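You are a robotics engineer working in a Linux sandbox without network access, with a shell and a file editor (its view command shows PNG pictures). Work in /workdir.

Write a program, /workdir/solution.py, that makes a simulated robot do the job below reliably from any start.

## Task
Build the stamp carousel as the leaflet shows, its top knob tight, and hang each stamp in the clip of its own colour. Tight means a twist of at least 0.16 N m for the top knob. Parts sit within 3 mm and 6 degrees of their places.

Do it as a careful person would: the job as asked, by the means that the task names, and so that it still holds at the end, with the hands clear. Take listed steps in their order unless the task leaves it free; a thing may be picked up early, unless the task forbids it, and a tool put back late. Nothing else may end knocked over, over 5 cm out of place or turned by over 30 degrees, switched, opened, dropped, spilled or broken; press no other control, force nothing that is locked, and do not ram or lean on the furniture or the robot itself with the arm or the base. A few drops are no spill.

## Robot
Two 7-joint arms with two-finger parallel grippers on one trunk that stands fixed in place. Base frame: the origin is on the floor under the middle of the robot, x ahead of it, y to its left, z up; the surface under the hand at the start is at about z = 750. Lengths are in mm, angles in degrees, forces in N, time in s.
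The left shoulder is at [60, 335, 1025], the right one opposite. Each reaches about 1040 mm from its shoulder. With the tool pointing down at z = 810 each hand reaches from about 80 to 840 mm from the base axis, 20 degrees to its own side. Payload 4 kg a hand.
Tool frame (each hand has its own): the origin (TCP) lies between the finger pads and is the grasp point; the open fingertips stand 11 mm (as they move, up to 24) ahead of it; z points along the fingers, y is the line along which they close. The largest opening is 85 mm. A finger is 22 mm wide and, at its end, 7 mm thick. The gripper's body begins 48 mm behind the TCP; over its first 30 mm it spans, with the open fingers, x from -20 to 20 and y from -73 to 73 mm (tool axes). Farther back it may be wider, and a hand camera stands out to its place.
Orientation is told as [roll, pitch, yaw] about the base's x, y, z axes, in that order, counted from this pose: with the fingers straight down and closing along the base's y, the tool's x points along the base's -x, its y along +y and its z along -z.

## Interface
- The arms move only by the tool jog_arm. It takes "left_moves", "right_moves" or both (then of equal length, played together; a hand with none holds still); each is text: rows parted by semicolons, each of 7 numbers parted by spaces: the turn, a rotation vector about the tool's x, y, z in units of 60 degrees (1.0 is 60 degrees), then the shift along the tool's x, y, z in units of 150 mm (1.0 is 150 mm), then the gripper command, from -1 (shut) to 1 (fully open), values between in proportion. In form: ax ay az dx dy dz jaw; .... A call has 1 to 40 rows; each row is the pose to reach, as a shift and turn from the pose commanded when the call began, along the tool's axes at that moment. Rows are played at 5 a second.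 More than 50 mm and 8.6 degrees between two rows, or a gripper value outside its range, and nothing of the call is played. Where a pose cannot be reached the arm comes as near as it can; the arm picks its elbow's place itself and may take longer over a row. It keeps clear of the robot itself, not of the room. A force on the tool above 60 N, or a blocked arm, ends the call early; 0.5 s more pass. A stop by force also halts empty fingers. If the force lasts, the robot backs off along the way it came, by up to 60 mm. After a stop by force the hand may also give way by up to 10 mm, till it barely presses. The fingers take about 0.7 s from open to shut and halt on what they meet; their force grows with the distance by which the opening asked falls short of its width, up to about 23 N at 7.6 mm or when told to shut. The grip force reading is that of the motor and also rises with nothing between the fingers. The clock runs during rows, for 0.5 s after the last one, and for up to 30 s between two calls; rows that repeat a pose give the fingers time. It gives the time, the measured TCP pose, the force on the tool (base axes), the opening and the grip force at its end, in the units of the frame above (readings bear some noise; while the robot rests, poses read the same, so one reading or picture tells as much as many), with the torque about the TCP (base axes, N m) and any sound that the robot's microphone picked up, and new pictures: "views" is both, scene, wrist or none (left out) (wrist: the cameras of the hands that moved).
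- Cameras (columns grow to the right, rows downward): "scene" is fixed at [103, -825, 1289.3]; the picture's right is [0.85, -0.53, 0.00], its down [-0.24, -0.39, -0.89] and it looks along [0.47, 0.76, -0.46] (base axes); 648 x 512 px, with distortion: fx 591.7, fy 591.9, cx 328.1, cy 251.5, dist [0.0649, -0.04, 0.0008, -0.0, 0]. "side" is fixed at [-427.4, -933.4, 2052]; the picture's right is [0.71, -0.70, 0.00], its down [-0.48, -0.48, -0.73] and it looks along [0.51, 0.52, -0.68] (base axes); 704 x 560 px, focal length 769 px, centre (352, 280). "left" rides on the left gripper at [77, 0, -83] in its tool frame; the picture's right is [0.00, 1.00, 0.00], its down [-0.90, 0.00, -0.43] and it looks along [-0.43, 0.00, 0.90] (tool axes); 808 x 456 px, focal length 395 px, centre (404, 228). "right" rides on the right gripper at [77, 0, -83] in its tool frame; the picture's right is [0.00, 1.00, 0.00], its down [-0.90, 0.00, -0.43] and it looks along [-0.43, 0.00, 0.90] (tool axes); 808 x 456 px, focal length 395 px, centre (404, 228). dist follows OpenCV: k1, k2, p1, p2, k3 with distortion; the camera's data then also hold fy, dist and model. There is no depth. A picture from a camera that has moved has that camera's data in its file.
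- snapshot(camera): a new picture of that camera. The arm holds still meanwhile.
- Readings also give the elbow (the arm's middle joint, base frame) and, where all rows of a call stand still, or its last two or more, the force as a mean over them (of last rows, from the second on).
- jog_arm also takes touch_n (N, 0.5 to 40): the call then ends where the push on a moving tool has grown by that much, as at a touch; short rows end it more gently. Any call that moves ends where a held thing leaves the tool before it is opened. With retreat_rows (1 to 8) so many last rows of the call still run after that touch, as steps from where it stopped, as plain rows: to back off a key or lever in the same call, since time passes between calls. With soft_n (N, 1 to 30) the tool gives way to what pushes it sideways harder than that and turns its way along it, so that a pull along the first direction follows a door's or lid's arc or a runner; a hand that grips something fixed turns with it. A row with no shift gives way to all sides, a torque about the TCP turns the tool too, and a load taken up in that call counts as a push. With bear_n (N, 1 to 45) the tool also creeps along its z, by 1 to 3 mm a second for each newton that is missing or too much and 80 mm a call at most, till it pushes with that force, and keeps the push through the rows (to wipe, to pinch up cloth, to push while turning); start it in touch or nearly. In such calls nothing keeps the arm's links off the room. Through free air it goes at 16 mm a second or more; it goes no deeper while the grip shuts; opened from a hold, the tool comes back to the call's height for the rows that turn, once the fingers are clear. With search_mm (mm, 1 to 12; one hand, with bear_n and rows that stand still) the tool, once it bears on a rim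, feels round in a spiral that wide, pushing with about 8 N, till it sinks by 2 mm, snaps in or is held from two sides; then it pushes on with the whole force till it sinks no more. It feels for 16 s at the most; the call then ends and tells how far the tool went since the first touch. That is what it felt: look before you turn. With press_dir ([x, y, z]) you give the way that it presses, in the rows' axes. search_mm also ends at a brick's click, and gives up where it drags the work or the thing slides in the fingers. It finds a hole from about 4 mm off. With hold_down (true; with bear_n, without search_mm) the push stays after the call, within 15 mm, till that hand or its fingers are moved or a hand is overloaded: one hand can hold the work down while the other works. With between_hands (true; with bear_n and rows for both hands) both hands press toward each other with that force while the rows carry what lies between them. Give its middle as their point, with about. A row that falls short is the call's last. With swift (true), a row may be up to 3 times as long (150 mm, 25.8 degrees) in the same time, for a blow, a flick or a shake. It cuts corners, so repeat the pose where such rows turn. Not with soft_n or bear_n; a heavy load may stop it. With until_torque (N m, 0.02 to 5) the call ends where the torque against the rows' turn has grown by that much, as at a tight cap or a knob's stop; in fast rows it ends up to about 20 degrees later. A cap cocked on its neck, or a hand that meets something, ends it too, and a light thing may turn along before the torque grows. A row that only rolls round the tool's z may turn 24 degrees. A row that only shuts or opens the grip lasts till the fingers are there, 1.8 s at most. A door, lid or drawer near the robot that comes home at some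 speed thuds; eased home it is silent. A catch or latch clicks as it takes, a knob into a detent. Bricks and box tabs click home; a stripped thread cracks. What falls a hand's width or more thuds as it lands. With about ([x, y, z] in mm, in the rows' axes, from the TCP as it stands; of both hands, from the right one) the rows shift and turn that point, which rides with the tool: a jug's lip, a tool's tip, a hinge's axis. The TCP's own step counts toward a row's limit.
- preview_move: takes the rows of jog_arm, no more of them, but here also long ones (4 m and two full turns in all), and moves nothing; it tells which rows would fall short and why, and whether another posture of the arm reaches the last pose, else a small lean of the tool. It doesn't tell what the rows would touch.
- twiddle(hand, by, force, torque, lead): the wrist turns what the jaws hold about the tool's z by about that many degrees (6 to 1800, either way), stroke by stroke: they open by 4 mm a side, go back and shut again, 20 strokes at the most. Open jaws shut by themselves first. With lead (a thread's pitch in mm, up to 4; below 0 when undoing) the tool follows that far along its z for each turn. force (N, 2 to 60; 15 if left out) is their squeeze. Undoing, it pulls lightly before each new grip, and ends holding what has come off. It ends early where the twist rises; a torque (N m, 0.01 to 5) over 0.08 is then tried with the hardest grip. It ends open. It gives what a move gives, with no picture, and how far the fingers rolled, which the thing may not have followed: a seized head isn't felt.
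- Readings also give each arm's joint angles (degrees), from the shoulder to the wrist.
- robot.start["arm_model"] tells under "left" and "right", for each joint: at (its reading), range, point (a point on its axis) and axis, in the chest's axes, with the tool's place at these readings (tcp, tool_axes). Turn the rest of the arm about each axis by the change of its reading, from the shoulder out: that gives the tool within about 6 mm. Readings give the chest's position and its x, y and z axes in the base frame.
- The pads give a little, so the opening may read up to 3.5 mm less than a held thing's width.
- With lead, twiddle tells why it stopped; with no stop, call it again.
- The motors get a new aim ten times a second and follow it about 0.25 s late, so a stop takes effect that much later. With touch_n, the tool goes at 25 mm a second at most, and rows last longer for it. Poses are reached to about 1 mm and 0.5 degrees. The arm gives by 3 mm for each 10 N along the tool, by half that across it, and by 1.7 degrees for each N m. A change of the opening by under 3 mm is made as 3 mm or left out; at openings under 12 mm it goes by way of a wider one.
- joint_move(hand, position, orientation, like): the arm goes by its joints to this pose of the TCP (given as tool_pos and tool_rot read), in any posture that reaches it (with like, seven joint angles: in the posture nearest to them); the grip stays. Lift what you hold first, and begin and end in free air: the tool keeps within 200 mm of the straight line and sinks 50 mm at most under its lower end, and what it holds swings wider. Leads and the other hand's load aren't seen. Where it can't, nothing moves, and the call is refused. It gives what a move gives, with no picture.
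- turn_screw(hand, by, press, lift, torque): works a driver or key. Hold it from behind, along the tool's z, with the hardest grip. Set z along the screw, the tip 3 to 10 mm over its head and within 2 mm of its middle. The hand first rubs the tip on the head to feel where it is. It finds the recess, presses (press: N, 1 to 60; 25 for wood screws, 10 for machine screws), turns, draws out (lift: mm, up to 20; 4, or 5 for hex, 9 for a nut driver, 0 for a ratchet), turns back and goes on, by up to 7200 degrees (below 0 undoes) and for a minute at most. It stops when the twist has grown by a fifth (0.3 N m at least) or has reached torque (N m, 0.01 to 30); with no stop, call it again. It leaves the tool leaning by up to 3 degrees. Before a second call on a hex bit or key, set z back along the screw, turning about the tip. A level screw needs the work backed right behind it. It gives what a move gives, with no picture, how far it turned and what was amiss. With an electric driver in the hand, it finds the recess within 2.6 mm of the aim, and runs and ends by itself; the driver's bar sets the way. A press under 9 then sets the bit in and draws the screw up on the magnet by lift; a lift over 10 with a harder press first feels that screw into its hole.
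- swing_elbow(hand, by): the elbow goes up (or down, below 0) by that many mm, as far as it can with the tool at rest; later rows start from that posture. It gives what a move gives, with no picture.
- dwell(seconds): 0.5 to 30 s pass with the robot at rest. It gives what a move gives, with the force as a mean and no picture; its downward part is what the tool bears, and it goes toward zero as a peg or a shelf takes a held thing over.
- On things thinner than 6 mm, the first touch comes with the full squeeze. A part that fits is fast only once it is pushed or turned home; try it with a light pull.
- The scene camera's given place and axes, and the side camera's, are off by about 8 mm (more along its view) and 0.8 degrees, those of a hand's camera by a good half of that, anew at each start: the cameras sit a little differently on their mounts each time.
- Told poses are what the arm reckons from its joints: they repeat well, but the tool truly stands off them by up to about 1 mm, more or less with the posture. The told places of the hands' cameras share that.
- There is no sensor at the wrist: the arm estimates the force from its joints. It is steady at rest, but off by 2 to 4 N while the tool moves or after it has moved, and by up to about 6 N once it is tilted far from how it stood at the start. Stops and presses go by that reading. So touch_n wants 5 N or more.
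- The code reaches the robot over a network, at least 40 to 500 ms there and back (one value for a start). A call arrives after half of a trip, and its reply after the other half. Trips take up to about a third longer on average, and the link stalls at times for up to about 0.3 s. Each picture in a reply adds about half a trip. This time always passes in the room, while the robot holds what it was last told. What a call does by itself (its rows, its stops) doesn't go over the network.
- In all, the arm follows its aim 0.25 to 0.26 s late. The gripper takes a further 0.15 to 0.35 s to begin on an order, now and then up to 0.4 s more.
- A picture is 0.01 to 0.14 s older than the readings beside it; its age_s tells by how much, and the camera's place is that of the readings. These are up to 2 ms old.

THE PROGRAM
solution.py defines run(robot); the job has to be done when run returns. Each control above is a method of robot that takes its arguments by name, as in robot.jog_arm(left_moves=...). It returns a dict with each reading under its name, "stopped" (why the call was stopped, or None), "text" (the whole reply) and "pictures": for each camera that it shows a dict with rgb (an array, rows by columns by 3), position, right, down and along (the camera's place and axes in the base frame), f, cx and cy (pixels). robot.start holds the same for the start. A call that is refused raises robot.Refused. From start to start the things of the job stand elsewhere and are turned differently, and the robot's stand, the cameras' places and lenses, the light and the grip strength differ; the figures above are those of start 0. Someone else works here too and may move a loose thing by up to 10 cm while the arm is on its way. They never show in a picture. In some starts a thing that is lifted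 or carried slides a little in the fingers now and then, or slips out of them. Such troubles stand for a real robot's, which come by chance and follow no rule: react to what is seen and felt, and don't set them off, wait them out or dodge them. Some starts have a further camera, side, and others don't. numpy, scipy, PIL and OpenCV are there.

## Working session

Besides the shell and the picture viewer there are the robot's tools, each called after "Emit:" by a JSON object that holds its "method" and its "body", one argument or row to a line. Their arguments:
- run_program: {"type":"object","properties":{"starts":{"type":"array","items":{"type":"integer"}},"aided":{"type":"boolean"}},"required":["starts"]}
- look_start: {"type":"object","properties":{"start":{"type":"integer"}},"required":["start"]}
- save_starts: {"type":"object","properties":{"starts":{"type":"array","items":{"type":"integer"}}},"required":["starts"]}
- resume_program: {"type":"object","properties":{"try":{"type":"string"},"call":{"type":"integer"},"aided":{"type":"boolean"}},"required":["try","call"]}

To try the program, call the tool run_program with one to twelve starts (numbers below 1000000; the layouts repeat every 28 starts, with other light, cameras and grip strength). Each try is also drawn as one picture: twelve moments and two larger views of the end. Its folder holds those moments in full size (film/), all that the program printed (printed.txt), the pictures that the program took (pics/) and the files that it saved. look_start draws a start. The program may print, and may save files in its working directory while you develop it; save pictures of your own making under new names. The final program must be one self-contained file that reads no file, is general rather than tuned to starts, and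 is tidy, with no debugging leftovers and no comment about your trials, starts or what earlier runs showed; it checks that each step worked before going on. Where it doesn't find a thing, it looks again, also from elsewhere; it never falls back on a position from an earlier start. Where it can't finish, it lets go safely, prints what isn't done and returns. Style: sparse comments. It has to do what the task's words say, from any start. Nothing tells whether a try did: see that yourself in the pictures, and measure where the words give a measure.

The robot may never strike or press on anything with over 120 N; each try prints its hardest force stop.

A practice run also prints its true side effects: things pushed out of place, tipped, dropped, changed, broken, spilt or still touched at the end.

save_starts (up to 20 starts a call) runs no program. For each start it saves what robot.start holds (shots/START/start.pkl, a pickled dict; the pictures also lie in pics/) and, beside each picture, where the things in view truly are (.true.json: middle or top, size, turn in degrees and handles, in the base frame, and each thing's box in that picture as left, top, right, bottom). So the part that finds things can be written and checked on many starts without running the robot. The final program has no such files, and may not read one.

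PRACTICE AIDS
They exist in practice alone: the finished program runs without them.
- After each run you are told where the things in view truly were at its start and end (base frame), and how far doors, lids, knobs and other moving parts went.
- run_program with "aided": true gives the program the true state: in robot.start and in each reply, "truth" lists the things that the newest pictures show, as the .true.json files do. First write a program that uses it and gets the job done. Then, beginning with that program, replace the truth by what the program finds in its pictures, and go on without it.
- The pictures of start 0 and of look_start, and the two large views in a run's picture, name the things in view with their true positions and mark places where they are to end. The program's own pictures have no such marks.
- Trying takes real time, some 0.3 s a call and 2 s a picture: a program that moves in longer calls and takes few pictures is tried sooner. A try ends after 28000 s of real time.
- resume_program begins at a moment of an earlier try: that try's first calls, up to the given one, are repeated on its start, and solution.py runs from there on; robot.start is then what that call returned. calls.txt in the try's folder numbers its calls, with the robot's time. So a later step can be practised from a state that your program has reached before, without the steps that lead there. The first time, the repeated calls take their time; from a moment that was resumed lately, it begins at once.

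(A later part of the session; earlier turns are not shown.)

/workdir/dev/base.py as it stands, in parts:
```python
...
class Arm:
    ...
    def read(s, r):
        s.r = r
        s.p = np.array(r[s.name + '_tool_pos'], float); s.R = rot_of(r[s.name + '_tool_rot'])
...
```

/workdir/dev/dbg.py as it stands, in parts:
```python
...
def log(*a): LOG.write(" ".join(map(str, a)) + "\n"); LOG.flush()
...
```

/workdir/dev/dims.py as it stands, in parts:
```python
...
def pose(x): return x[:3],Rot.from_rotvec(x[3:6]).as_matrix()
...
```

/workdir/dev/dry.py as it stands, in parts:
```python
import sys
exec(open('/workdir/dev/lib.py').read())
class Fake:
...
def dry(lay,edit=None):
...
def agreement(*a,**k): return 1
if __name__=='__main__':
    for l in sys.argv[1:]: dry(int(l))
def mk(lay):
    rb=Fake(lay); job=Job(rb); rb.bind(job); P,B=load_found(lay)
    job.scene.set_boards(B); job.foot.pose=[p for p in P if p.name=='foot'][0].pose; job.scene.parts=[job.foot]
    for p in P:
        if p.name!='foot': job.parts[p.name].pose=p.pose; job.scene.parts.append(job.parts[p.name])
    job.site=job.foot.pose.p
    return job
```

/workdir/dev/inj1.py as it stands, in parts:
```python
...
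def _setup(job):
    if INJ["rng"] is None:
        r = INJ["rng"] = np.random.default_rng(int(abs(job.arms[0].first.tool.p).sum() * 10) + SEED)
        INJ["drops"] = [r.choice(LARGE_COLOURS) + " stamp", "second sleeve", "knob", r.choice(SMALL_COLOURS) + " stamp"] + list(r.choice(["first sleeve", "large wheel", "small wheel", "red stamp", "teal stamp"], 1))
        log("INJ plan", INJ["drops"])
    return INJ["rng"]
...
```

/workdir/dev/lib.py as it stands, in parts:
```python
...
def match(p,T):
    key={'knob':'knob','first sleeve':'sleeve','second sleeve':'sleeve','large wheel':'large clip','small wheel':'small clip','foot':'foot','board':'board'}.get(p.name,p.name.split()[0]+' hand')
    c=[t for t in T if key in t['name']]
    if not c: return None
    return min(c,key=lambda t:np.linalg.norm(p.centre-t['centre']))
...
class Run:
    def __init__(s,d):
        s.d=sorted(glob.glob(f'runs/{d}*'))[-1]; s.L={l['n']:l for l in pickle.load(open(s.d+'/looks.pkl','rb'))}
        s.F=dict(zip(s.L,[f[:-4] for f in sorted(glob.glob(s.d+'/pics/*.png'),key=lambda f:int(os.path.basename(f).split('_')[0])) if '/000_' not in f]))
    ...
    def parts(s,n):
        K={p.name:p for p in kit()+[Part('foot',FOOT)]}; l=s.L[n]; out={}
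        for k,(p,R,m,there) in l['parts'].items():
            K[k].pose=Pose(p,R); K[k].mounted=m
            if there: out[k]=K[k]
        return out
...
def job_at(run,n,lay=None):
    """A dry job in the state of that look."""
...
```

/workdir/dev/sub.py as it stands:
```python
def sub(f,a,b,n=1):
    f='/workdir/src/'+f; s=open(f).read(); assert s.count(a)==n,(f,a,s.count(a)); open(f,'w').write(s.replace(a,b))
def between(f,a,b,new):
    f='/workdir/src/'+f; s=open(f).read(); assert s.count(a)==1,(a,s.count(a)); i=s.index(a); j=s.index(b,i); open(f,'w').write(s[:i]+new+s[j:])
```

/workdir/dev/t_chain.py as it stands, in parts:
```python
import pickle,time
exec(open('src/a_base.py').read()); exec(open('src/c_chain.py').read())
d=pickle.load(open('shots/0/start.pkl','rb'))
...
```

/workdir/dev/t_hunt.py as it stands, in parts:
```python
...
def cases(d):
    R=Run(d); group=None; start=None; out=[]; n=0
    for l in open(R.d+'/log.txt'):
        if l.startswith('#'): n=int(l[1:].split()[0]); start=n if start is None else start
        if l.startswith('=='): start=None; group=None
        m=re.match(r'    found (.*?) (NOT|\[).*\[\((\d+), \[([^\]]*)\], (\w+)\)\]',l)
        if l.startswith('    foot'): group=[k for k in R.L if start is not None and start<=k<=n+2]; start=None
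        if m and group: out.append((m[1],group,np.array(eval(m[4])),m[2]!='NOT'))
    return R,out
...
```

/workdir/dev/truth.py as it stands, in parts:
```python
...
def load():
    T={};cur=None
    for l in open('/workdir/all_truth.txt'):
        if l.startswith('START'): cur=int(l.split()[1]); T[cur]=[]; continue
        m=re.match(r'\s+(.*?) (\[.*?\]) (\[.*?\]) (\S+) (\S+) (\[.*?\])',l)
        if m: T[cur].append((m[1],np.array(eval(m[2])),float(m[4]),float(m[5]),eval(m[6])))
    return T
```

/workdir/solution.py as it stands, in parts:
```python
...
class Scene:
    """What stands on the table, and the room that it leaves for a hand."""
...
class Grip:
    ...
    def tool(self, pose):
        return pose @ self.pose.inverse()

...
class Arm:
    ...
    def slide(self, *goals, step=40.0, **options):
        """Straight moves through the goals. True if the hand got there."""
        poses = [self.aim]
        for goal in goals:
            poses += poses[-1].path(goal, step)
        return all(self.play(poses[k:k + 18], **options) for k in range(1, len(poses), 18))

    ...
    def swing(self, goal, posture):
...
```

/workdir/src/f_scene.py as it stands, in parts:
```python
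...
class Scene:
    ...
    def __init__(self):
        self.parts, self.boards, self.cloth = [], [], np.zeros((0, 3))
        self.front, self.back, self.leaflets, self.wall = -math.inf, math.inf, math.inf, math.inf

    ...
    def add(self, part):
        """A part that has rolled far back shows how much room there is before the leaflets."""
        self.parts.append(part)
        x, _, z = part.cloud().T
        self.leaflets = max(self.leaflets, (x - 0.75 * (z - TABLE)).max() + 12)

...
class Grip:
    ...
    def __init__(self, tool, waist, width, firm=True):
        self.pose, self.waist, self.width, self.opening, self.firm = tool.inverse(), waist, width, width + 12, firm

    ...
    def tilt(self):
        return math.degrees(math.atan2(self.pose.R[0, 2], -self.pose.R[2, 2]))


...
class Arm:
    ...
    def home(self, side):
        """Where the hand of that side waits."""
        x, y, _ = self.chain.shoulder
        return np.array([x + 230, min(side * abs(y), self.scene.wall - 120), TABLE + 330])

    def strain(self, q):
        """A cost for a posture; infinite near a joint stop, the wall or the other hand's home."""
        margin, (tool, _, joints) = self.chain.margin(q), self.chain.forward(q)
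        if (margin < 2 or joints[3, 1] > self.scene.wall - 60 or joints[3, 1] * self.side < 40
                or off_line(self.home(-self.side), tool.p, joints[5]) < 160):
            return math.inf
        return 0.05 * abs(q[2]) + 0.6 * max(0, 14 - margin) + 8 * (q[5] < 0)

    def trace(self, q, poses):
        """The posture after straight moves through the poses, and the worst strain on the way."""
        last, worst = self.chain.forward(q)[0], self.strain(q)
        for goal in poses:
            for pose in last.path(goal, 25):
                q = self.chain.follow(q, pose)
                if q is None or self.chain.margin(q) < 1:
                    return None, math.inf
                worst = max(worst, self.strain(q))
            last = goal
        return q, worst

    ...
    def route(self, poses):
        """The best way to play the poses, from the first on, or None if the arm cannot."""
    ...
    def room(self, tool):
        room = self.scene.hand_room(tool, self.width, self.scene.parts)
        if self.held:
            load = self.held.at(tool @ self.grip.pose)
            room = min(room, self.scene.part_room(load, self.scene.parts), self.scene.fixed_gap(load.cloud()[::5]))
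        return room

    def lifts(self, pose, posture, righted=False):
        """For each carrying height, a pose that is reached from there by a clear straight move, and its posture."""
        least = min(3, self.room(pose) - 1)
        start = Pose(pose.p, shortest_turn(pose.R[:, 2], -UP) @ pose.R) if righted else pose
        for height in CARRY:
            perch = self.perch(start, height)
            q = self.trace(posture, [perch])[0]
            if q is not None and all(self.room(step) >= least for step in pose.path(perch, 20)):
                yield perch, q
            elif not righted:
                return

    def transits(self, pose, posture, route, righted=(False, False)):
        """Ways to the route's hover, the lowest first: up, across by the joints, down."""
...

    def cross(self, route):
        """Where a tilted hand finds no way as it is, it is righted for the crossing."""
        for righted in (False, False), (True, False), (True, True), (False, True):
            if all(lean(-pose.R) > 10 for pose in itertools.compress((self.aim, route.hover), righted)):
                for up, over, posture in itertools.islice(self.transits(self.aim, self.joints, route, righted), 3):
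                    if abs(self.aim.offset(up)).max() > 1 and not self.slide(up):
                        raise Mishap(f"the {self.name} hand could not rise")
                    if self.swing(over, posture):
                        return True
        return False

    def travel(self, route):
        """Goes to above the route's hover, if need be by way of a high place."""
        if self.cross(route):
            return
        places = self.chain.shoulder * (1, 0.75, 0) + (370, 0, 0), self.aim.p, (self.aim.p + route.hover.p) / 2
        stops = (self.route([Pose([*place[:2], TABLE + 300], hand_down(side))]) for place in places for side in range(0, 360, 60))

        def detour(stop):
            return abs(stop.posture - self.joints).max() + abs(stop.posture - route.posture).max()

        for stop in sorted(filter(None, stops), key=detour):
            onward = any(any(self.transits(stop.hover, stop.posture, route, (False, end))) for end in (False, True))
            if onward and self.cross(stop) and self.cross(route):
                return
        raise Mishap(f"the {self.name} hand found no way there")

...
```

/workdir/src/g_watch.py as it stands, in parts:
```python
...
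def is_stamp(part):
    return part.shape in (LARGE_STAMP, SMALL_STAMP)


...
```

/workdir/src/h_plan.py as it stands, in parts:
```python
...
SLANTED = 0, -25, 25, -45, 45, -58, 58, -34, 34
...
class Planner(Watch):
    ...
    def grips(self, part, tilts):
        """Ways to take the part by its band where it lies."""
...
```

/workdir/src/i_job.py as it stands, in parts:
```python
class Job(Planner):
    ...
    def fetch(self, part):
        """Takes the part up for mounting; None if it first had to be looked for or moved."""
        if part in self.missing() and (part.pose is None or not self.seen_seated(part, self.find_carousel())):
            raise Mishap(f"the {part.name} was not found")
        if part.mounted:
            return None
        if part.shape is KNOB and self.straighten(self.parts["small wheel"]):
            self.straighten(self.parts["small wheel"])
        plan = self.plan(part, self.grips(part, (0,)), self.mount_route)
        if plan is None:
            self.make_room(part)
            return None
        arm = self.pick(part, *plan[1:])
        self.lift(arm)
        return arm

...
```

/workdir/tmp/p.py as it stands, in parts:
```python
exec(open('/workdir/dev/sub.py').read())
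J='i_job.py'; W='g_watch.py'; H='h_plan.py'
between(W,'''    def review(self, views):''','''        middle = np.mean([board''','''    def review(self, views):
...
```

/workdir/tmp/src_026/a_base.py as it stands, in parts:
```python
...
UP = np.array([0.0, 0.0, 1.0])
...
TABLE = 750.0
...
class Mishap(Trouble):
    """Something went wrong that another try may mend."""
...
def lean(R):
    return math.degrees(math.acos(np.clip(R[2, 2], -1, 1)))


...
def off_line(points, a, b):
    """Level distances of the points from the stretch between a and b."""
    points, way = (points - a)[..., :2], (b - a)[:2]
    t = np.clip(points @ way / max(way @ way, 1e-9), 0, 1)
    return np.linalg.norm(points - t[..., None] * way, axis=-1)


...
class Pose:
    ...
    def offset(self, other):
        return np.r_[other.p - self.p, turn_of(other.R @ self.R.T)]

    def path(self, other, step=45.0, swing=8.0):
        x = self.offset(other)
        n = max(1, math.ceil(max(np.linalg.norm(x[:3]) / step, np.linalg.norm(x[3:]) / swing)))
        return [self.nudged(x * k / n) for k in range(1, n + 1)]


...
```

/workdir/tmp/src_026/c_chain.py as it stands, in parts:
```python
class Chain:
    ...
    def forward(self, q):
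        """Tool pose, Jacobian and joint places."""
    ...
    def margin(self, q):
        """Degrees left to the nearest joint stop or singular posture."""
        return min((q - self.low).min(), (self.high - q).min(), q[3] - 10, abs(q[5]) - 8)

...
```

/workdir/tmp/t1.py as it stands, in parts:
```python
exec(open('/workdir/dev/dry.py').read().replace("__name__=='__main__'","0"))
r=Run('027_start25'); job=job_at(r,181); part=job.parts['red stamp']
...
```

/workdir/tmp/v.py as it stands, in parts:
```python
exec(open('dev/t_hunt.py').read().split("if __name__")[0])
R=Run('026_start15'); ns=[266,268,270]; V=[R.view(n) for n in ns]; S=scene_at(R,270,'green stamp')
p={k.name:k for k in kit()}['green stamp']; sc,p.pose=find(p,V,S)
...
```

```bash
cd /workdir; cat > tmp/t2.py <<'E'
exec(open('/workdir/dev/dry.py').read().replace("__name__=='__main__'","0"))
job=mk(19); seen=set()
for f in sorted(glob.glob('runs/02[5-7]*/log.txt')):
    last='l'; k=0
    for line in open(f):
        m=re.match(r'#\d+ \d+ ([lr]) ',line)
        if m: last=m.group(1); w=line.split(' w')[-1][:4]
        if line.startswith('REFUSED') and '[' in line:
            a,b=[np.array(x.split(),float) for x in re.findall(r'\[([^\]]*)\]',line)]
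            key=(f,tuple((a/10).round())); 
            if key in seen: continue
            seen.add(key)
            arm=job.arms[last=='r']
            T=[arm.chain.forward(q) for q in np.linspace(a,b,30)]; P=np.array([t[0].p for t in T]); L=[lean(-t[0].R) for t in T]
            print(f[5:16],last,w,a.round().astype(int),b.round().astype(int),'lean %.0f %.0f max %.0f'%(L[0],L[-1],max(L)),'z %.0f %.0f min %.0f'%(P[0,2],P[-1,2],P[:,2].min()),'off %.0f'%off_line(P,P[0],P[-1]).max())
E
export OMP_NUM_THREADS=1 OPENBLAS_NUM_THREADS=1; python tmp/t2.py
```

```text
026_start14 l 27.9 [ 9 41 -2 79  1 60 24] [  37   46    1  127  -55 -104    6] lean 0 108 max 108 z 875 1101 min 848 off 177
026_start14 l 27.9 [ 9 38 -2 76  1 66 24] [  37   46    1  127  -55 -104    6] lean 0 108 max 108 z 918 1101 min 878 off 188
026_start14 l 27.9 [11 10 -2 94  0 76 47] [ 37  37   1 127 -54 -98  14] lean 0 108 max 108 z 1051 1155 min 1005 off 150
026_start14 l 27.9 [ 13  11   2  94   0  76 -11] [ 37  37   1 127 -54 -98  14] lean 0 108 max 108 z 1050 1155 min 1004 off 148
026_start14 l 27.9 [ 11  10  -2  94   0  76 108] [ 37  37   1 127 -54 -98  14] lean 0 108 max 108 z 1051 1155 min 1006 off 150
026_start14 l 27.9 [ 13  10   2  94   0  76 -71] [ 37  37   1 127 -54 -98  14] lean 0 108 max 108 z 1050 1155 min 1005 off 147
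026_start14 l 27.9 [-15  13 -34  93   8  76 160] [ 37  37   1 127 -54 -98  14] lean 0 108 max 108 z 1050 1155 min 1008 off 170
026_start14 l 27.9 [  15   10    3   94    0   76 -131] [ 37  37   1 127 -54 -98  14] lean 0 108 max 108 z 1051 1155 min 1005 off 147
026_start14 r 26.8 [-16  14 -35  93   8  76 160] [-78  92 -63 107 -68  44 169] lean 0 108 max 108 z 1050 988 min 959 off 86
026_start16 l 28.1 [-3 27 -1 70  0 82 63] [ 36  68   0 134  96 112 157] lean 0 108 max 109 z 1050 987 min 947 off 164
026_start16 l 28.1 [  9  10  -4  95   1  75 107] [ 36  68   0 134  96 112 157] lean 0 108 max 109 z 1051 987 min 971 off 184
026_start16 l 28.1 [14 10  3 95 -1 75 49] [ 36  68   0 134  96 112 157] lean 0 108 max 109 z 1050 987 min 973 off 186
026_start16 l 28.1 [ -3  27  -1  70   1  83 122] [ 36  68   0 134  96 112 157] lean 0 108 max 109 z 1050 987 min 947 off 163
026_start16 l 28.1 [-17  13 -36  94   8  76 160] [ 36  68   0 134  96 112 157] lean 0 108 max 108 z 1051 987 min 951 off 175
026_start16 l 28.1 [-2 27  1 70 -1 83  4] [ 36  68   0 134  96 112 157] lean 0 108 max 109 z 1051 987 min 948 off 165
026_start16 l 28.1 [  9  10  -3  95   0  75 -12] [ 36  68   0 134  96 112 157] lean 0 108 max 109 z 1051 987 min 970 off 185
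026_start16 l 28.1 [ -2  27   2  70  -1  83 -56] [ 36  68   0 134  96 112 157] lean 0 108 max 109 z 1051 987 min 949 off 166
026_start16 l 28.1 [ 11  10  -2  95   0  75 -72] [ 36  68   0 134  96 112 157] lean 0 108 max 109 z 1051 987 min 972 off 184
026_start16 l 28.1 [  -3   27    0   70    0   83 -117] [ 36  68   0 134  96 112 157] lean 0 108 max 109 z 1050 987 min 947 off 165
026_start16 l 28.1 [  10   10   -3   95    0   76 -132] [ 36  68   0 134  96 112 157] lean 0 108 max 109 z 1051 987 min 971 off 184
026_start16 l 24.8 [ 40  57 -62 142  68  98 161] [ 32  20  -4 125  65  35  64] lean 54 34 max 54 z 869 905 min 845 off 23
026_start16 l 16.7 [ -2  35   0 117 -84  40 -40] [ -8  39   2 101 -47  68 140] lean 45 45 max 47 z 871 894 min 871 off 14
026_start16 l 16.7 [ -1  30   1 115 -76  42 -51] [ -8  39   2 101 -47  68 140] lean 45 45 max 45 z 913 894 min 894 off 10
026_start16 r 26.7 [ 12  37   2  78  -1  65 -81] [ -48   50  -26  140 -108   92 -167] lean 0 108 max 108 z 917 1101 min 879 off 186
026_start16 r 26.7 [10 10 -2 95  0 75 48] [ -46   72  -20  134 -100   94 -152] lean 0 108 max 109 z 1050 988 min 962 off 156
026_start16 r 26.7 [-15  13 -34  94   7  76 160] [ -46   72  -20  134 -100   94 -152] lean 0 108 max 112 z 1051 988 min 986 off 158
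026_start18 l 26.8 [  1  26   2  74  -1  80 -32] [ 45  66   0 128  91 109 166] lean 0 108 max 108 z 1043 988 min 944 off 164
026_start18 l 26.8 [10 10 -2 95  0 75 48] [ 45  66   0 128  91 109 166] lean 0 108 max 108 z 1051 988 min 970 off 173
026_start18 l 26.8 [ 1 26  2 72 -1 82  1] [ 45  66   0 128  91 109 166] lean 0 108 max 108 z 1051 988 min 950 off 161
026_start18 l 26.8 [-1 26 -2 72  1 82 59] [ 45  66   0 128  91 109 166] lean 0 108 max 108 z 1051 988 min 948 off 159
026_start18 l 26.8 [ 2 22  0 78  0 80 -1] [ 45  66   0 128  91 109 166] lean 0 108 max 108 z 1051 988 min 953 off 166
026_start18 l 26.8 [ 0 22 -3 78  1 80 57] [ 45  66   0 128  91 109 166] lean 0 108 max 108 z 1051 988 min 951 off 165
026_start18 l 26.8 [ 12  10   0  95   0  75 -12] [ 45  66   0 128  91 109 166] lean 0 108 max 108 z 1051 988 min 971 off 173
026_start18 l 26.8 [ 10  10  -3  95   1  75 108] [ 45  66   0 128  91 109 166] lean 0 108 max 108 z 1051 988 min 969 off 172
026_start18 l 26.8 [  2  22   0  78   0  80 118] [ 45  66   0 128  91 109 166] lean 0 108 max 108 z 1051 988 min 952 off 166
026_start18 l 26.8 [  0  26   0  72   0  82 120] [ 45  66   0 128  91 109 166] lean 0 108 max 108 z 1051 988 min 948 off 160
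026_start18 l 26.8 [  1  26   1  73  -1  82 -60] [ 45  66   0 128  91 109 166] lean 0 108 max 108 z 1051 988 min 948 off 161
026_start18 l 26.8 [  2  22   1  78   0  80 -61] [ 45  66   0 128  91 109 166] lean 0 108 max 108 z 1052 988 min 953 off 167
026_start18 l 26.8 [-18  13 -37  94   8  76 159] [ 45  66   0 128  91 109 166] lean 0 108 max 108 z 1051 988 min 947 off 166
026_start18 l 26.8 [  9  10  -3  94   1  76 -72] [ 45  66   0 128  91 109 166] lean 0 108 max 108 z 1050 988 min 969 off 172
026_start18 l 26.8 [   1   26    1   72    0   82 -120] [ 45  66   0 128  91 109 166] lean 0 108 max 108 z 1051 988 min 949 off 160
026_start18 l 26.8 [   2   22    1   78    0   80 -122] [ 45  66   0 128  91 109 166] lean 0 108 max 108 z 1052 988 min 954 off 166
026_start18 l 26.8 [  10   10   -2   95    0   75 -132] [ 45  66   0 128  91 109 166] lean 0 108 max 108 z 1051 988 min 970 off 172
026_start18 l 16.4 [ 52  32   4 128 101  34  29] [  52   39   -2  100   47   68 -138] lean 45 45 max 50 z 870 894 min 870 off 38
026_start18 l 16.4 [ 52  25   4 126  89  34  44] [  52   39   -2  100   47   68 -138] lean 45 45 max 47 z 913 894 min 894 off 29
026_start18 r 28.0 [ 14  10   2  95   0  75 -12] [ -48   75  -20  140 -112  105 -139] lean 0 108 max 114 z 1051 988 min 969 off 172
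026_start18 r 28.0 [11 10 -1 95  0 75 48] [ -48   75  -20  140 -112  105 -139] lean 0 108 max 114 z 1050 988 min 971 off 172
026_start18 r 28.0 [  8  10  -4  95   1  75 107] [ -48   75  -20  140 -112  105 -139] lean 0 108 max 115 z 1050 988 min 973 off 172
026_start18 r 28.0 [ 14  10   3  95  -1  75 -71] [ -48   75  -20  140 -112  105 -139] lean 0 108 max 114 z 1051 988 min 969 off 172
026_start18 r 28.0 [  13   10    2   95    0   75 -131] [ -48   75  -20  140 -112  105 -139] lean 0 108 max 114 z 1050 988 min 969 off 172
026_start18 r 26.8 [-16  13 -35  94   8  76 160] [   4   75  -20  140 -106  100 -140] lean 0 108 max 117 z 1050 988 min 987 off 151
027_start1/ r 22.9 [12 37 -1 99  2 76  0] [-27  48   0  98 -52  78 148] lean 33 59 max 59 z 873 889 min 865 off 35
027_start1/ r 22.9 [12 33 -1 97  2 83  0] [-27  48   0  98 -52  78 148] lean 33 59 max 59 z 916 889 min 888 off 36
027_start1/ l 22.9 [ 48  45 -42 109  87  67  44] [  61   35  -21  118   89   52 -138] lean 43 46 max 46 z 872 892 min 872 off 1
027_start15 r 22.8 [-24  41   5  88 -28  70 -44] [-44  51   0  97 -54  81 151] lean 28 63 max 63 z 873 889 min 868 off 7
027_start15 r 22.8 [-24  38   5  85 -28  75 -47] [-44  51   0  97 -54  81 151] lean 28 63 max 63 z 916 889 min 888 off 6
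027_start15 r 22.8 [ -2  29  15  94  -8  58 -68] [-44  51   0  97 -54  81 151] lean 0 63 max 63 z 916 889 min 862 off 32
027_start2/ r 16.7 [ 57  42 -22  83  50  71  60] [  40   62  -71  110  113  103 -131] lean 32 58 max 58 z 914 932 min 888 off 31
027_start2/ r 16.7 [ 57  37 -24  77  46  79  67] [  40   62  -71  110  113  103 -131] lean 31 58 max 58 z 984 932 min 919 off 35
027_start2/ r 16.7 [ 35  40 -36  68  22  79  89] [  36   51  -81  103  104  103 -116] lean 0 58 max 58 z 984 1057 min 957 off 54
027_start2/ r 30.0 [  94   32   -2  119   59   48 -140] [149  58  73 120   2  31 -89] lean 39 55 max 55 z 868 908 min 831 off 59
027_start2/ r 30.0 [  91   19   -6  112   48   62 -120] [147  62  68 121  -1  27 -91] lean 39 55 max 55 z 980 865 min 822 off 57
027_start2/ l 18.1 [ 55  12  -3  92   1  76 122] [ 36  26 -33 136 135  19  48] lean 0 35 max 46 z 1052 870 min 870 off 186
027_start2/ l 24.8 [  8  32   3 121 -51  57 -31] [-14  39   1 100 -46  70 139] lean 42 46 max 46 z 872 902 min 872 off 15
027_start2/ l 24.8 [  9  26   4 119 -48  62 -38] [-14  39   1 100 -46  70 139] lean 42 46 max 46 z 916 902 min 902 off 13
027_start2/ l 24.8 [ 54  17  18 114  -7  50 -98] [-14  39   1 100 -46  70 139] lean 0 46 max 46 z 916 902 min 888 off 5
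027_start2/ l 24.8 [ 54  14  19 111  -5  56 -99] [-14  39   1 100 -46  70 139] lean 0 46 max 46 z 947 902 min 899 off 4
027_start22 l 24.8 [ 33  34  -5 118  64  52  36] [  32   38   -2  101   47   68 -138] lean 43 45 max 45 z 871 902 min 871 off 1
027_start22 r 29.7 [ 41  24  29 121 -50  33 -96] [-24  43   1 101 -49  68 144] lean 20 48 max 48 z 876 873 min 853 off 8
027_start22 r 29.7 [  46   19   34  117  -41   39 -106] [-24  43   1 101 -49  68 144] lean 20 48 max 48 z 920 873 min 865 off 4
027_start22 r 29.7 [  57   30   44  100  -24   60 -127] [-24  43   1 101 -49  68 144] lean 0 48 max 48 z 919 873 min 857 off 8
027_start22 r 22.8 [-47  30   6 126 -50  58 -24] [-35  40   1 100 -47  69 141] lean 43 46 max 46 z 872 892 min 872 off 10
027_start22 r 22.8 [-46  24   7 124 -46  64 -32] [-35  40   1 100 -47  69 141] lean 43 46 max 46 z 916 892 min 892 off 10
027_start22 r 22.8 [  5  12  22 122  -6  48 -97] [-35  40   1 100 -47  69 141] lean 0 46 max 46 z 915 892 min 883 off 20
027_start22 r 22.8 [  6   9  22 119  -4  53 -99] [-35  40   1 100 -47  69 141] lean 0 46 max 46 z 940 892 min 891 off 21
027_start22 r 22.8 [  0  41   2  90 -30  71 -42] [-15  47   1  99 -52  77 149] lean 33 59 max 59 z 872 888 min 872 off 6
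027_start22 r 22.8 [  0  38   3  88 -30  76 -44] [-15  47   1  99 -52  77 149] lean 33 59 max 59 z 916 888 min 888 off 5
027_start22 r 22.8 [ 26  26  13  98  -7  56 -70] [-15  47   1  99 -52  77 149] lean 0 59 max 59 z 915 888 min 867 off 35
027_start22 r 22.8 [ 26  25  13  97  -6  59 -71] [-15  47   1  99 -52  77 149] lean 0 59 max 59 z 934 888 min 875 off 34
027_start25 r 24.5 [ -48   30  -68  122 -128  -28  150] [ -2  31 -28  98  17  55 124] lean 26 0 max 53 z 921 897 min 897 off 162
027_start25 r 24.5 [ -38   30  -53  126 -118  -18  142] [  4  22 -18  87   7  72 133] lean 26 0 max 53 z 879 1010 min 879 off 167
027_start25 r 24.5 [ -59   31  -87  115 -135  -43  156] [ -1  34 -29  95  19  57 123] lean 26 0 max 61 z 991 897 min 897 off 182
027_start27 l 24.9 [  18   24   -9  126   66   33 -118] [ 26  60   0  62  32 105  33] lean 30 57 max 57 z 873 900 min 873 off 61
027_start27 l 24.9 [  14   18  -12  122   55   38 -105] [ 26  60   0  62  32 105  33] lean 30 57 max 57 z 917 900 min 900 off 43
027_start27 l 24.9 [-17  28 -33 100  18  57 -58] [ 26  60   0  62  32 105  33] lean 0 57 max 57 z 917 900 min 879 off 22
027_start27 r 27.5 [-11  37   0 114 -78  43 137] [-33  33   0 130 -92  61 -19] lean 45 63 max 63 z 869 936 min 869 off 4
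027_start27 r 27.5 [-10  32   1 112 -71  46 128] [-33  33   0 130 -92  61 -19] lean 45 63 max 63 z 912 936 min 912 off 7
027_start27 r 27.5 [ 33  37  35  82 -22  67  65] [-33  33   0 130 -92  61 -19] lean 0 63 max 63 z 924 936 min 885 off 47
027_start27 r 27.5 [ 33  35  35  78 -20  74  64] [-33  33   0 130 -92  61 -19] lean 0 63 max 63 z 967 936 min 912 off 44
027_start4/ r 22.8 [-10  25   3 126 -70  33 -55] [-24  47   0  98 -52  77 148] lean 33 58 max 58 z 871 889 min 871 off 21
027_start4/ r 22.8 [ -8  19   7 123 -59  38 -68] [-24  47   0  98 -52  77 148] lean 33 58 max 58 z 915 889 min 889 off 12
027_start4/ r 22.8 [  30   27   33  102  -17   56 -121] [-24  47   0  98 -52  77 148] lean 0 58 max 58 z 914 889 min 861 off 24
027_start51 r 16.8 [  7  34   5 105 -49  49 -60] [-17  47   0  98 -52  77 148] lean 32 58 max 58 z 871 889 min 867 off 3
027_start51 r 16.8 [  9  30   7 103 -46  54 -66] [-17  47   0  98 -52  77 148] lean 32 58 max 58 z 913 889 min 887 off 3
027_start51 r 16.8 [  38   33   22   89  -14   61 -105] [-17  47   0  98 -52  77 148] lean 0 58 max 58 z 914 889 min 862 off 28
027_start51 r 16.8 [  38   31   23   88  -13   64 -105] [-17  47   0  98 -52  77 148] lean 0 58 max 58 z 934 889 min 870 off 27
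027_start51 l 22.7 [  7  23  13 124 -58  34 -71] [ -7  63   0  60 -32 107 148] lean 27 59 max 59 z 877 889 min 877 off 56
027_start51 l 22.7 [ 10  18  17 120 -49  40 -82] [ -7  63   0  60 -32 107 148] lean 27 59 max 59 z 920 889 min 889 off 41
027_start51 l 22.7 [ 30  24  -6 128  72  32  54] [  30   62    0   60   33  107 -147] lean 33 59 max 59 z 872 889 min 872 off 56
027_start51 l 22.7 [ 26  18 -10 125  60  37  68] [  30   62    0   60   33  107 -147] lean 33 59 max 59 z 915 889 min 889 off 37
027_start51 l 22.7 [-11  28 -35 102  19  56 121] [  30   62    0   60   33  107 -147] lean 0 59 max 59 z 915 889 min 870 off 19
```

```bash
cd /workdir; ls dev; cat dev/build.sh; cat src/a_base.py; cat dev/inj.py; ls -t dev | head -30
```

```text
ba0.py
base.py
build.sh
dbg.py
dims.py
dims2.py
dry.py
eng0.py
fing.py
fing2.py
hold_data.py
inj.py
inj1.py
kin0.py
lib.py
meas.py
ortho0.py
sub.py
t_all.py
t_cal.py
t_chain.py
t_drop.py
t_find.py
t_find2.py
t_foot.py
t_hold.py
t_hold2.py
t_hunt.py
t_mos.py
t_refind.py
t_seat.py
truth.py
x_arm0.py
x_feel.py
x_foot.py
x_park.py
x_phys.py
x_survey.py
#!/bin/bash
cd /workdir; cat src/[a-y]_*.py "$@" > solution.py; python -c "compile(open('solution.py').read(),'s','exec')"
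"""Builds the stamp carousel and hangs the eight stamps in their clips."""
import itertools
import math

import cv2
import numpy as np
from scipy.spatial.transform import Rotation

UP = np.array([0.0, 0.0, 1.0])
DOWN = np.diag([-1.0, 1.0, -1.0])
TABLE = 750.0
BOARD = 8.0


class Trouble(Exception):
    """A step could not be done."""


class Mishap(Trouble):
    """Something went wrong that another try may mend."""


def unit(v):
    v = np.asarray(v, float)
    return v / np.maximum(np.linalg.norm(v, axis=-1, keepdims=True), 1e-9)


def cross(a, b):
    return a[..., [1, 2, 0]] * b[..., [2, 0, 1]] - a[..., [2, 0, 1]] * b[..., [1, 2, 0]]


def grid(*axes):
    return np.stack(np.meshgrid(*axes, indexing="ij"), -1).reshape(-1, len(axes))


def turn(vector):
    """Rotation matrix of a rotation vector in degrees."""
    return cv2.Rodrigues(np.radians(np.asarray(vector, float)))[0]


def turn_of(R):
    return Rotation.from_matrix(R).as_rotvec(degrees=True)


def yawed(angle):
    return turn(UP * angle)


def heading(v):
    return math.degrees(math.atan2(v[1], v[0]))


def toward(angle):
    return yawed(angle)[:, 0]


def wrap(angle, period=360.0):
    return (angle + period / 2) % period - period / 2


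def lean(R):
    return math.degrees(math.acos(np.clip(R[2, 2], -1, 1)))


def across(v):
    return math.hypot(v[0], v[1])


def off_line(points, a, b):
    """Level distances of the points from the stretch between a and b."""
    points, way = (points - a)[..., :2], (b - a)[:2]
    t = np.clip(points @ way / max(way @ way, 1e-9), 0, 1)
    return np.linalg.norm(points - t[..., None] * way, axis=-1)


def shortest_turn(a, b):
    axis = cross(a, b)
    return turn(unit(axis) * math.degrees(math.atan2(np.linalg.norm(axis), a @ b)))


class Pose:
    def __init__(self, p=(0, 0, 0), R=np.eye(3)):
        self.p, self.R = np.array(p, float), np.array(R, float)

    def __matmul__(self, other):
        return Pose(self.p + self.R @ other.p, self.R @ other.R)

    def __call__(self, points):
        return self.p + np.asarray(points, float) @ self.R.T

    def __add__(self, shift):
        return Pose(self.p + shift, self.R)

    def local(self, points):
        return (points - self.p) @ self.R

    def inverse(self):
        return Pose(-self.p @ self.R, self.R.T)

    def nudged(self, x):
        return Pose(self.p + x[:3], turn(x[3:6]) @ self.R)

    def offset(self, other):
        return np.r_[other.p - self.p, turn_of(other.R @ self.R.T)]

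    def path(self, other, step=45.0, swing=8.0):
        x = self.offset(other)
        n = max(1, math.ceil(max(np.linalg.norm(x[:3]) / step, np.linalg.norm(x[3:]) / swing)))
        return [self.nudged(x * k / n) for k in range(1, n + 1)]


def spun(pose, angle):
    return Pose(pose.p, pose.R @ yawed(angle))


def stood_up(pose, place):
    return Pose(place, shortest_turn(pose.R[:, 2], UP) @ pose.R)


def backed(tool, distance):
    return tool + -distance * tool.R[:, 2]


def hand_down(camera_side, tilt=0.0):
    """Tool axes with the camera toward that heading; a tilt raises the camera."""
    return yawed(camera_side + 180) @ turn([0, tilt, 0]) @ DOWN


INJ = dict(rng=None, left=None)
def _swing(self, goal, posture, _f=Arm.swing):
    job = ST["job"]
    if INJ["rng"] is None:
        r = INJ["rng"] = np.random.default_rng(int(abs(job.arms[0].first.tool.p).sum() * 10) + SEED)
        names = list(job.parts); w = np.array([1.0 if "stamp" in n else 2.0 for n in names])
        INJ["left"] = list(r.choice(names, DROPS, replace=False, p=w / w.sum())); log("INJ plan", INJ["left"])
    r = INJ["rng"]
    if self.held and self.held.name in INJ["left"] and across(goal.p - job.foot.pose.p) < 130:
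        t = r.uniform(0.05, 0.85); q = self.joints + t * (posture - self.joints); mid = self.chain.forward(q)[0]
        way = unit(goal.p - self.aim.p) * min(120, (1 - t) * np.linalg.norm(goal.p - self.aim.p))
        if _f(self, mid, q):
            INJ["left"].remove(self.held.name); part, self.held = self.held, None; self.opening = self.grip.width + 9
            self.play([mid + way * k / 8 for k in range(1, 9)]); part.pose = self.tool @ self.grip.pose
            log("INJ drop", part.name, "%.2f" % t, part.centre); raise Mishap("test drop of the " + part.name)
    return _f(self, goal, posture)
Arm.swing = _swing
lib.py
inj.py
inj1.py
t_all.py
t_drop.py
t_hunt.py
dbg.py
t_refind.py
t_find2.py
x_park.py
dry.py
t_seat.py
sub.py
t_hold2.py
hold_data.py
t_hold.py
x_foot.py
t_foot.py
x_phys.py
x_feel.py
build.sh
t_mos.py
t_find.py
t_cal.py
x_survey.py
x_arm0.py
t_chain.py
truth.py
kin0.py
dims2.py
```

```bash
cd /workdir; cp solution.py tmp/solution_027.py; cat > dev/x_stuck.py <<'E'


def run(robot):
    np.set_printoptions(precision=1, suppress=True, linewidth=200)
    robot.start["pictures"] = {n: robot.snapshot(camera=n)["pictures"][n] for n in ("left", "right")}
    scene = Scene(); arm = Arm(robot, "right", scene); arm.opening = 0
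    print(arm.joints, arm.tool.p)
    posture = np.array([3.6, 22.1, -18.3, 87., 7.1, 72., 133.])
    steps = np.linspace(arm.joints, posture, int(abs(posture - arm.joints).max() / 4) + 2)[1:]
    for k in range(0, len(steps), 4):
        print(arm.slide(*(arm.chain.forward(q)[0] for q in steps[k:k + 4])), steps[k:k + 4][-1], arm.joints, arm.tool.p)
    print(arm.swing(arm.chain.forward(posture)[0], posture), arm.joints)
    posture = np.array([11.8, 10.6, 0., 94., 0., 75.5, 48.2])
    print(arm.swing(arm.chain.forward(posture)[0], posture), arm.joints)
E
dev/build.sh dev/x_stuck.py
```

```text
(no output)
```

Emit:
{"method": "resume_program", "body": {
  "try": "027_start25",
  "call": 192,
  "aided": true
}}

```text
start 25: the program ran to its end; ended at 516 s after 12 calls; force stops 0; side effects: carousel red is still touched; picture: runs/028_start25/film.png
truly, at the start (base frame, mm): carousel foot middle [621.0, -69.0, 834.0], turned -48.0 degrees; spindle sleeve middle [440.0, 147.0, 784.0], turned 32.0 degrees; large clip wheel middle [653.0, 241.0, 766.0], turned -26.0 degrees; red handled stamp middle [492.0, 121.0, 788.0], turned -157.0 degrees; yellow handled stamp middle [347.0, 210.0, 762.0], turned -98.0 degrees; green handled stamp middle [349.0, 155.0, 762.0], turned -124.0 degrees; blue handled stamp middle [692.0, 101.0, 762.0], turned -103.0 degrees; spindle sleeve middle [490.0, -405.0, 784.0], turned 46.0 degrees; small clip wheel middle [607.0, -405.0, 766.0], turned -94.0 degrees; pink handled stamp middle [448.0, -398.0, 783.0], turned -73.0 degrees; orange handled stamp middle [353.0, -372.0, 762.0], turned 179.0 degrees; teal handled stamp middle [475.0, -471.0, 783.0], turned 164.0 degrees; purple handled stamp middle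 [410.0, -233.0, 762.0], turned -66.0 degrees; top knob middle [500.0, -342.0, 772.0], turned 122.0 degrees; small stamp board middle [533.0, -364.0, 754.0], turned -84.0 degrees; large stamp board middle [535.0, 187.0, 754.0], turned -102.0 degrees
truly, at the end (base frame, mm): carousel foot middle [460.0, -15.0, 834.0], turned -48.0 degrees; spindle sleeve middle [440.0, 147.0, 784.0], turned 32.0 degrees; large clip wheel middle [460.0, -15.0, 828.0], turned -107.0 degrees; red handled stamp middle [440.0, -238.0, 1023.0], turned -24.0 degrees; yellow handled stamp middle [347.0, 210.0, 762.0], turned -98.0 degrees; green handled stamp middle [349.0, 155.0, 762.0], turned -124.0 degrees; blue handled stamp middle [692.0, 101.0, 762.0], turned -103.0 degrees; spindle sleeve middle [460.0, -15.0, 794.0], turned 153.0 degrees; small clip wheel middle [607.0, -405.0, 766.0], turned -94.0 degrees; pink handled stamp middle [448.0, -398.0, 783.0], turned -73.0 degrees; orange handled stamp middle [353.0, -372.0, 762.0], turned 179.0 degrees; teal handled stamp middle [475.0, -471.0, 783.0], turned 164.0 degrees; purple handled stamp middle [400.0, -242.0, 762.0], turned -61.0 degrees; top knob middle [553.0, -334.0, 772.0], turned 75.0 degrees; small stamp board middle [533.0, -364.0, 754.0], turned -84.0 degrees; large stamp board middle [535.0, 187.0, 754.0], turned -102.0 degrees
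[ -37.6   30.4  -53.2  125.9 -118.7  -17.6  142.1] [ 496.  -261.4  877.9]
True [ -32.5   29.4  -48.8  121.  -103.    -6.4  141. ] [ -31.1   28.7  -47.2  121.1 -103.5   -5.8  140.8] [ 566.4 -210.3  926.9]
True [-27.3  28.3 -44.5 116.2 -87.2   4.8 139.8] [-25.7  27.6 -42.3 116.  -86.5   5.5 138.6] [ 599.6 -150.8  975.8]
True [-22.1  27.3 -40.1 111.3 -71.5  16.  138.7] [-21.9  27.3 -39.6 111.1 -70.8  16.3 137.9] [ 595.6  -94.  1008.8]
True [-17.   26.2 -35.8 106.5 -55.8  27.2 137.6] [-16.9  26.2 -35.7 106.4 -55.4  26.9 137. ] [ 568.9  -56.  1022. ]
True [-11.9  25.2 -31.4 101.6 -40.1  38.4 136.4] [-11.6  25.3 -31.3 101.4 -39.4  38.3 135.5] [ 533.1  -46.9 1015.4]
True [ -6.7  24.2 -27.   96.7 -24.4  49.6 135.3] [ -6.8  24.3 -27.3  96.4 -23.9  49.7 134.9] [ 503.6  -72.7 1001.8]
True [ -1.5  23.1 -22.7  91.9  -8.6  60.8 134.1] [ -2.2  23.3 -23.4  91.8  -8.4  60.7 133.9] [ 489.2 -128.5  994.4]
True [  3.6  22.1 -18.3  87.    7.1  72.  133. ] [  2.8  22.4 -19.5  86.7   7.6  72.4 132.3] [ 489.9 -203.2 1009.5]
True [  2.8  22.4 -19.5  86.7   7.5  72.3 132.4]
True [ 9.1 10.6 -3.3 93.9  0.8 75.5 47.3]
```

```bash
cd /workdir; cp -r src tmp/src_027; cat > tmp/e.py <<'E'
exec(open('dev/sub.py').read())
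between('f_scene.py','    def cross(self, route):','    def travel(self, route):','''    def steer(self, goal, posture):
        """Follows the joints' way in short straight moves."""
        way = np.linspace(self.joints, posture, int(abs(posture - self.joints).max() / 4) + 2)[1:]
        return max(map(self.strain, way)) < math.inf and self.slide(*(self.chain.forward(q)[0] for q in way[:-1]), goal)

    def cross(self, route):
        """Where a tilted hand finds no way as it is, it is righted for the crossing."""
        refused = None
        for righted in (False, False), (True, False), (True, True), (False, True):
            if all(lean(-pose.R) > 10 for pose in itertools.compress((self.aim, route.hover), righted)):
                for up, over, posture in itertools.islice(self.transits(self.aim, self.joints, route, righted), 3):
                    if abs(self.aim.offset(up)).max() > 1 and not self.slide(up):
                        raise Mishap(f"the {self.name} hand could not rise")
                    if self.swing(over, posture):
                        return True
                    refused = over, posture
        return bool(refused) and self.steer(*refused)

''')
sub('c_chain.py','abs(q[5]) - 8)','abs(q[5]) - 16)')
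sub('i_job.py','''        plan = self.plan(part, self.grips(part, (0,)), self.mount_route)
        if plan is None:''','''        plan = self.plan(part, self.grips(part, (0,)), self.mount_route)
        if plan is None and is_stamp(part) and lean(part.pose.R) < 5:
            plan = self.plan(part, self.grips(part, SLANTED[1:]), self.mount_route)
        if plan is None:''')
E
cat dev/sub.py; python tmp/e.py; grep -n "def cross" -B8 -A22 src/f_scene.py | sed -n '1,60p'
cat > tmp/t1.py <<'E'
exec(open('/workdir/dev/dry.py').read().replace("__name__=='__main__'","0"))
for d,name in ('027_start2','red stamp'),('027_start4','green stamp'):
    r=Run(d+'$'*0) if 0 else None
    Run.__init__.__defaults__
    r=Run.__new__(Run); r.d='runs/'+d; r.L={l['n']:l for l in pickle.load(open(r.d+'/looks.pkl','rb'))}
    n=[k for k in r.L if not r.L[k]['held'] and r.L[k]['parts'][name][3] and lean(r.L[k]['parts'][name][1])<4 and k>760][0]
    job=job_at(r,n); part=job.parts[name]; t=time.time()
    for tilts in (0,),SLANTED[1:]:
        plan=job.plan(part,job.grips(part,tilts),job.mount_route); print(d,n,part.centre,time.time()-t,plan and (plan[0],plan[1].arm.name,plan[1].posture,plan[1].cost,plan[2].tilt()))
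E
export OMP_NUM_THREADS=1 OPENBLAS_NUM_THREADS=1; python tmp/t1.py
```

```text
def sub(f,a,b,n=1):
    f='/workdir/src/'+f; s=open(f).read(); assert s.count(a)==n,(f,a,s.count(a)); open(f,'w').write(s.replace(a,b))
def between(f,a,b,new):
    f='/workdir/src/'+f; s=open(f).read(); assert s.count(a)==1,(a,s.count(a)); i=s.index(a); j=s.index(b,i); open(f,'w').write(s[:i]+new+s[j:])
282-            raise Mishap(f"the {self.name} arm was held up")
283-        return True
284-
285-    def steer(self, goal, posture):
286-        """Follows the joints' way in short straight moves."""
287-        way = np.linspace(self.joints, posture, int(abs(posture - self.joints).max() / 4) + 2)[1:]
288-        return max(map(self.strain, way)) < math.inf and self.slide(*(self.chain.forward(q)[0] for q in way[:-1]), goal)
289-
290:    def cross(self, route):
291-        """Where a tilted hand finds no way as it is, it is righted for the crossing."""
292-        refused = None
293-        for righted in (False, False), (True, False), (True, True), (False, True):
294-            if all(lean(-pose.R) > 10 for pose in itertools.compress((self.aim, route.hover), righted)):
295-                for up, over, posture in itertools.islice(self.transits(self.aim, self.joints, route, righted), 3):
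296-                    if abs(self.aim.offset(up)).max() > 1 and not self.slide(up):
297-                        raise Mishap(f"the {self.name} hand could not rise")
298-                    if self.swing(over, posture):
299-                        return True
300-                    refused = over, posture
301-        return bool(refused) and self.steer(*refused)
302-
303-    def travel(self, route):
304-        """Goes to above the route's hover, if need be by way of a high place."""
305-        if self.cross(route):
306-            return
307-        places = self.chain.shoulder * (1, 0.75, 0) + (370, 0, 0), self.aim.p, (self.aim.p + route.hover.p) / 2
308-        stops = (self.route([Pose([*place[:2], TABLE + 300], hand_down(side))]) for place in places for side in range(0, 360, 60))
309-
310-        def detour(stop):
311-            return abs(stop.posture - self.joints).max() + abs(stop.posture - route.posture).max()
312-Traceback (most recent call last):
  File "/workdir/tmp/t1.py", line 6, in <module>
    n=[k for k in r.L if not r.L[k]['held'] and r.L[k]['parts'][name][3] and lean(r.L[k]['parts'][name][1])<4 and k>760][0]
                                                ~~~~~~~~~~~~~~~^^^^^^
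KeyError: 'red stamp'
```

```bash
cd /workdir; cat > tmp/e.py <<'E'
exec(open('dev/sub.py').read())
sub('c_chain.py','''        """Degrees left to the nearest joint stop or singular posture."""
        return min((q - self.low).min(), (self.high - q).min(), q[3] - 10, abs(q[5]) - 16)''','''        """Degrees left to the nearest joint stop."""
        return min((q - self.low).min(), (self.high - q).min())''')
between('f_scene.py','    def strain(self, q):','    def trace(self','''    def cramped(self, q):
        """Whether the arm comes near the wall, the trunk or the other hand's home."""
        tool, _, joints = self.chain.forward(q)
        return (joints[3, 1] > self.scene.wall - 60 or joints[3, 1] * self.side < 40
                or off_line(self.home(-self.side), tool.p, joints[5]) < 160)

    def strain(self, q):
        """A cost for a posture; infinite where it is cramped, near a joint stop or nearly singular."""
        margin = min(self.chain.margin(q), q[3] - 10, abs(q[5]) - 16)
        if margin < 2 or self.cramped(q):
            return math.inf
        return 0.05 * abs(q[2]) + 0.6 * max(0, 14 - margin) + 8 * (q[5] < 0)

''')
sub('f_scene.py','''            q = self.trace(posture, [perch])[0]
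            if q is not None and all(self.room(step) >= least for step in pose.path(perch, 20)):''','''            q, strain = self.trace(posture, [perch])
            able = strain < math.inf or q is not None and pose is self.aim
            if able and all(self.room(step) >= least for step in pose.path(perch, 20)):''')
sub('f_scene.py','return max(map(self.strain, way)) < math.inf and self.slide','return not any(map(self.cramped, way)) and self.slide')
sub('f_scene.py','''        raise Mishap(f"the {self.name} hand found no way there")''','''        if self.aim.p[2] < TABLE + 300 and self.room(self.aim + 40 * UP) > 3:
            self.slide(self.aim + 40 * UP)
        raise Mishap(f"the {self.name} hand found no way there")''')
E
python tmp/e.py
python - <<'E'
s=open('/workdir/dev/lib.py').read()
s=s.replace("s.d=sorted(glob.glob(f'runs/{d}*'))[-1];","s.d='runs/'+d if os.path.isdir('runs/'+d) else sorted(glob.glob(f'runs/{d}*'))[-1];")
open('/workdir/dev/lib.py','w').write(s)
E
cat > tmp/t1.py <<'E'
exec(open('/workdir/dev/dry.py').read().replace("__name__=='__main__'","0"))
for d,name in ('027_start2','red stamp'),('027_start4','green stamp'):
    r=Run(d)
    n=[k for k in r.L if k>760 and not r.L[k]['held'] and r.L[k]['parts'][name][3] and lean(r.L[k]['parts'][name][1])<4 and not r.L[k]['parts'][name][2]][0]
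    job=job_at(r,n); part=job.parts[name]; t=time.time()
    for tilts in (0,),SLANTED[1:]:
        plan=job.plan(part,job.grips(part,tilts),job.mount_route); print(d,n,part.centre,time.time()-t,plan and (plan[0],plan[1].arm.name,plan[1].posture,plan[1].cost,plan[2].tilt()))
E
export OMP_NUM_THREADS=1 OPENBLAS_NUM_THREADS=1; python tmp/t1.py; cat dev/t_drop.py
```

```text
027_start2 764 [490.14 209.74 787.29] 0.9630842208862305 None
027_start2 764 [490.14 209.74 787.29] 3.7540225982666016 (np.float64(5.179353470113725), 'left', array([  1.25,  42.98,   0.64,  83.32, -18.88,  72.47, 142.91]), np.float64(0.0320392854936877), 25.0)
027_start4 765 [489.73 225.01 787.15] 0.9936461448669434 None
027_start4 765 [489.73 225.01 787.15] 4.649671792984009 (np.float64(6.430700536197175), 'left', array([13.96, 50.08,  0.08, 68.21,  0.35, 86.65,  1.  ]), np.float64(0.004155660380532499), -25.0)
import sys, copy, io, contextlib
src=open('/workdir/dev/dry.py').read().replace("if __name__=='__main__':","if 0:")
exec(src)
def rig(job,rb,out):
    _pick=job.pick
    def pick(part,route,grip):
        rb.gw=grip.width; out.append('%s%s/%s%s t%.0f'%('' if grip.firm else 'DRAG ',part.name[:4],route.arm.name[0],'' if lean(part.pose.R)<5 else ' L%.0f'%lean(part.pose.R),grip.tilt())); return _pick(part,route,grip)
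    job.pick=pick
    def hold(arm,view): arm.held.pose=arm.tool@arm.grip.pose; return True
    job.check_hold=hold; job.check_carousel=lambda v:True; job.doubted=lambda v,p:[]; job.find_carousel=lambda:[]
    def seated(part,views):
        if part in job.scene.parts: part.mounted=True
        return part.mounted
    job.seen_seated=seated
    def hunt():
        for p in job.missing(): job.scene.parts.append(p)
    job.hunt=hunt
    _rel=job.release
    def release(arm,back=45):
        p=_rel(arm,back)
        if is_wheel(p) and 45<lean(p.pose.R)<90: p.pose=stood_up(p.pose,p.pose.p); ground(job,p)
        return p
    job.release=release
def ground(job,part):
    pts=part.cloud(); z=TABLE-pts[:,2].min()
    for dz in np.arange(0,30,.5):
        q=pts+(z+dz)*UP
        if min(o.shape.gap(o.pose.local(q)).min() for o in job.scene.boards+[job.foot])>-.3: break
    part.pose=part.pose+(z+dz)*UP
def dropped(job,part,rng,lo,hi):
    for _ in range(200):
        r=rng.uniform(lo,hi); a=rng.uniform(0,360); h=rng.uniform(0,360)
        if part.shape is KNOB: l,s=rng.choice([0,68,68,68,180]),0
        elif part.shape is TUBE: l,s=90,0
        elif is_wheel(part): l,s=rng.choice([0,180,180]),0
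        elif part.shape is LARGE_STAMP: l,s=93,rng.choice([90,270])
        else: l,s=89,rng.choice([0,90,180,270])
        R=yawed(h)@turn([0,l,0])@yawed(s); part.pose=Pose(job.foot.pose.p+r*toward(a)-R@part.shape.centre,R); ground(job,part)
        if lo<0:
            x,_,z=part.cloud().T; part.pose=part.pose+np.array([job.scene.back+hi-(x-.75*(z-TABLE)).max(),rng.uniform(-300,300),0]); ground(job,part); job.scene.parts.remove(part); job.scene.add(part); r,a=part.centre[:2]; h+=a
        if job.scene.part_room(part,[o for o in job.scene.besides(part,job.foot)])>.5 and part.centre[2]<TABLE+36: return r,a,h
lay=int(sys.argv[1]); rng=np.random.default_rng(lay); N=int(sys.argv[3]); lo,hi=map(float,sys.argv[4:6])
for name in sys.argv[2].split(','):
  for k in range(N):
    rb=Fake(lay); job=Job(rb); rb.bind(job); P,B=load_found(lay)
    job.scene.set_boards(B); job.foot.pose=[p for p in P if p.name=='foot'][0].pose; job.scene.parts=[job.foot]
    for p in P:
        if p.name!='foot': job.parts[p.name].pose=p.pose; job.scene.parts.append(job.parts[p.name])
    job.choose_site(); job.foot.pose=Pose(job.site)
    order=['first sleeve','large wheel']+[c+' stamp' for c in LARGE_COLOURS]+['second sleeve','small wheel','knob']+[c+' stamp' for c in SMALL_COLOURS]
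    name=[o for o in order if o.startswith(name)][0]; part=job.parts[name]
    for o in order[:order.index(name)]:
        p=job.parts[o]; p.pose=job.seat(p); p.mounted=True
        if o=='large wheel': p.pose=Pose(p.pose.p,yawed(rng.uniform(0,360)))
        if o=='small wheel': p.pose=Pose(p.pose.p,job.parts['large wheel'].pose.R@yawed(45))
    job.forget([p for p in job.in_the_way(job.site) if p is not part]); job.vain_hunts={p:1 for p in job.missing()}
    for p in job.missing(): job.parts.pop(p.name) if not is_wheel(p) else None
    r,a,h=dropped(job,part,rng,lo,hi); out=[]; rig(job,rb,out); t=time.time(); l=lean(part.pose.R); z=part.centre[2]-TABLE
    f=io.StringIO()
    with contextlib.redirect_stdout(f):
        try: ok=job.mount(part)
        except Trouble as e: ok=str(e)
    print(lay,name[:6],'r%.0f a%.0f axis%.0f L%.0f z%.0f'%(r,a,wrap(h-a),l,z),'OK ' if ok is True else 'FAIL %s'%ok,'%.0fs'%(time.time()-t),', '.join(out),'|',set(f.getvalue().split('\n'))-{''} or '',flush=True)
```

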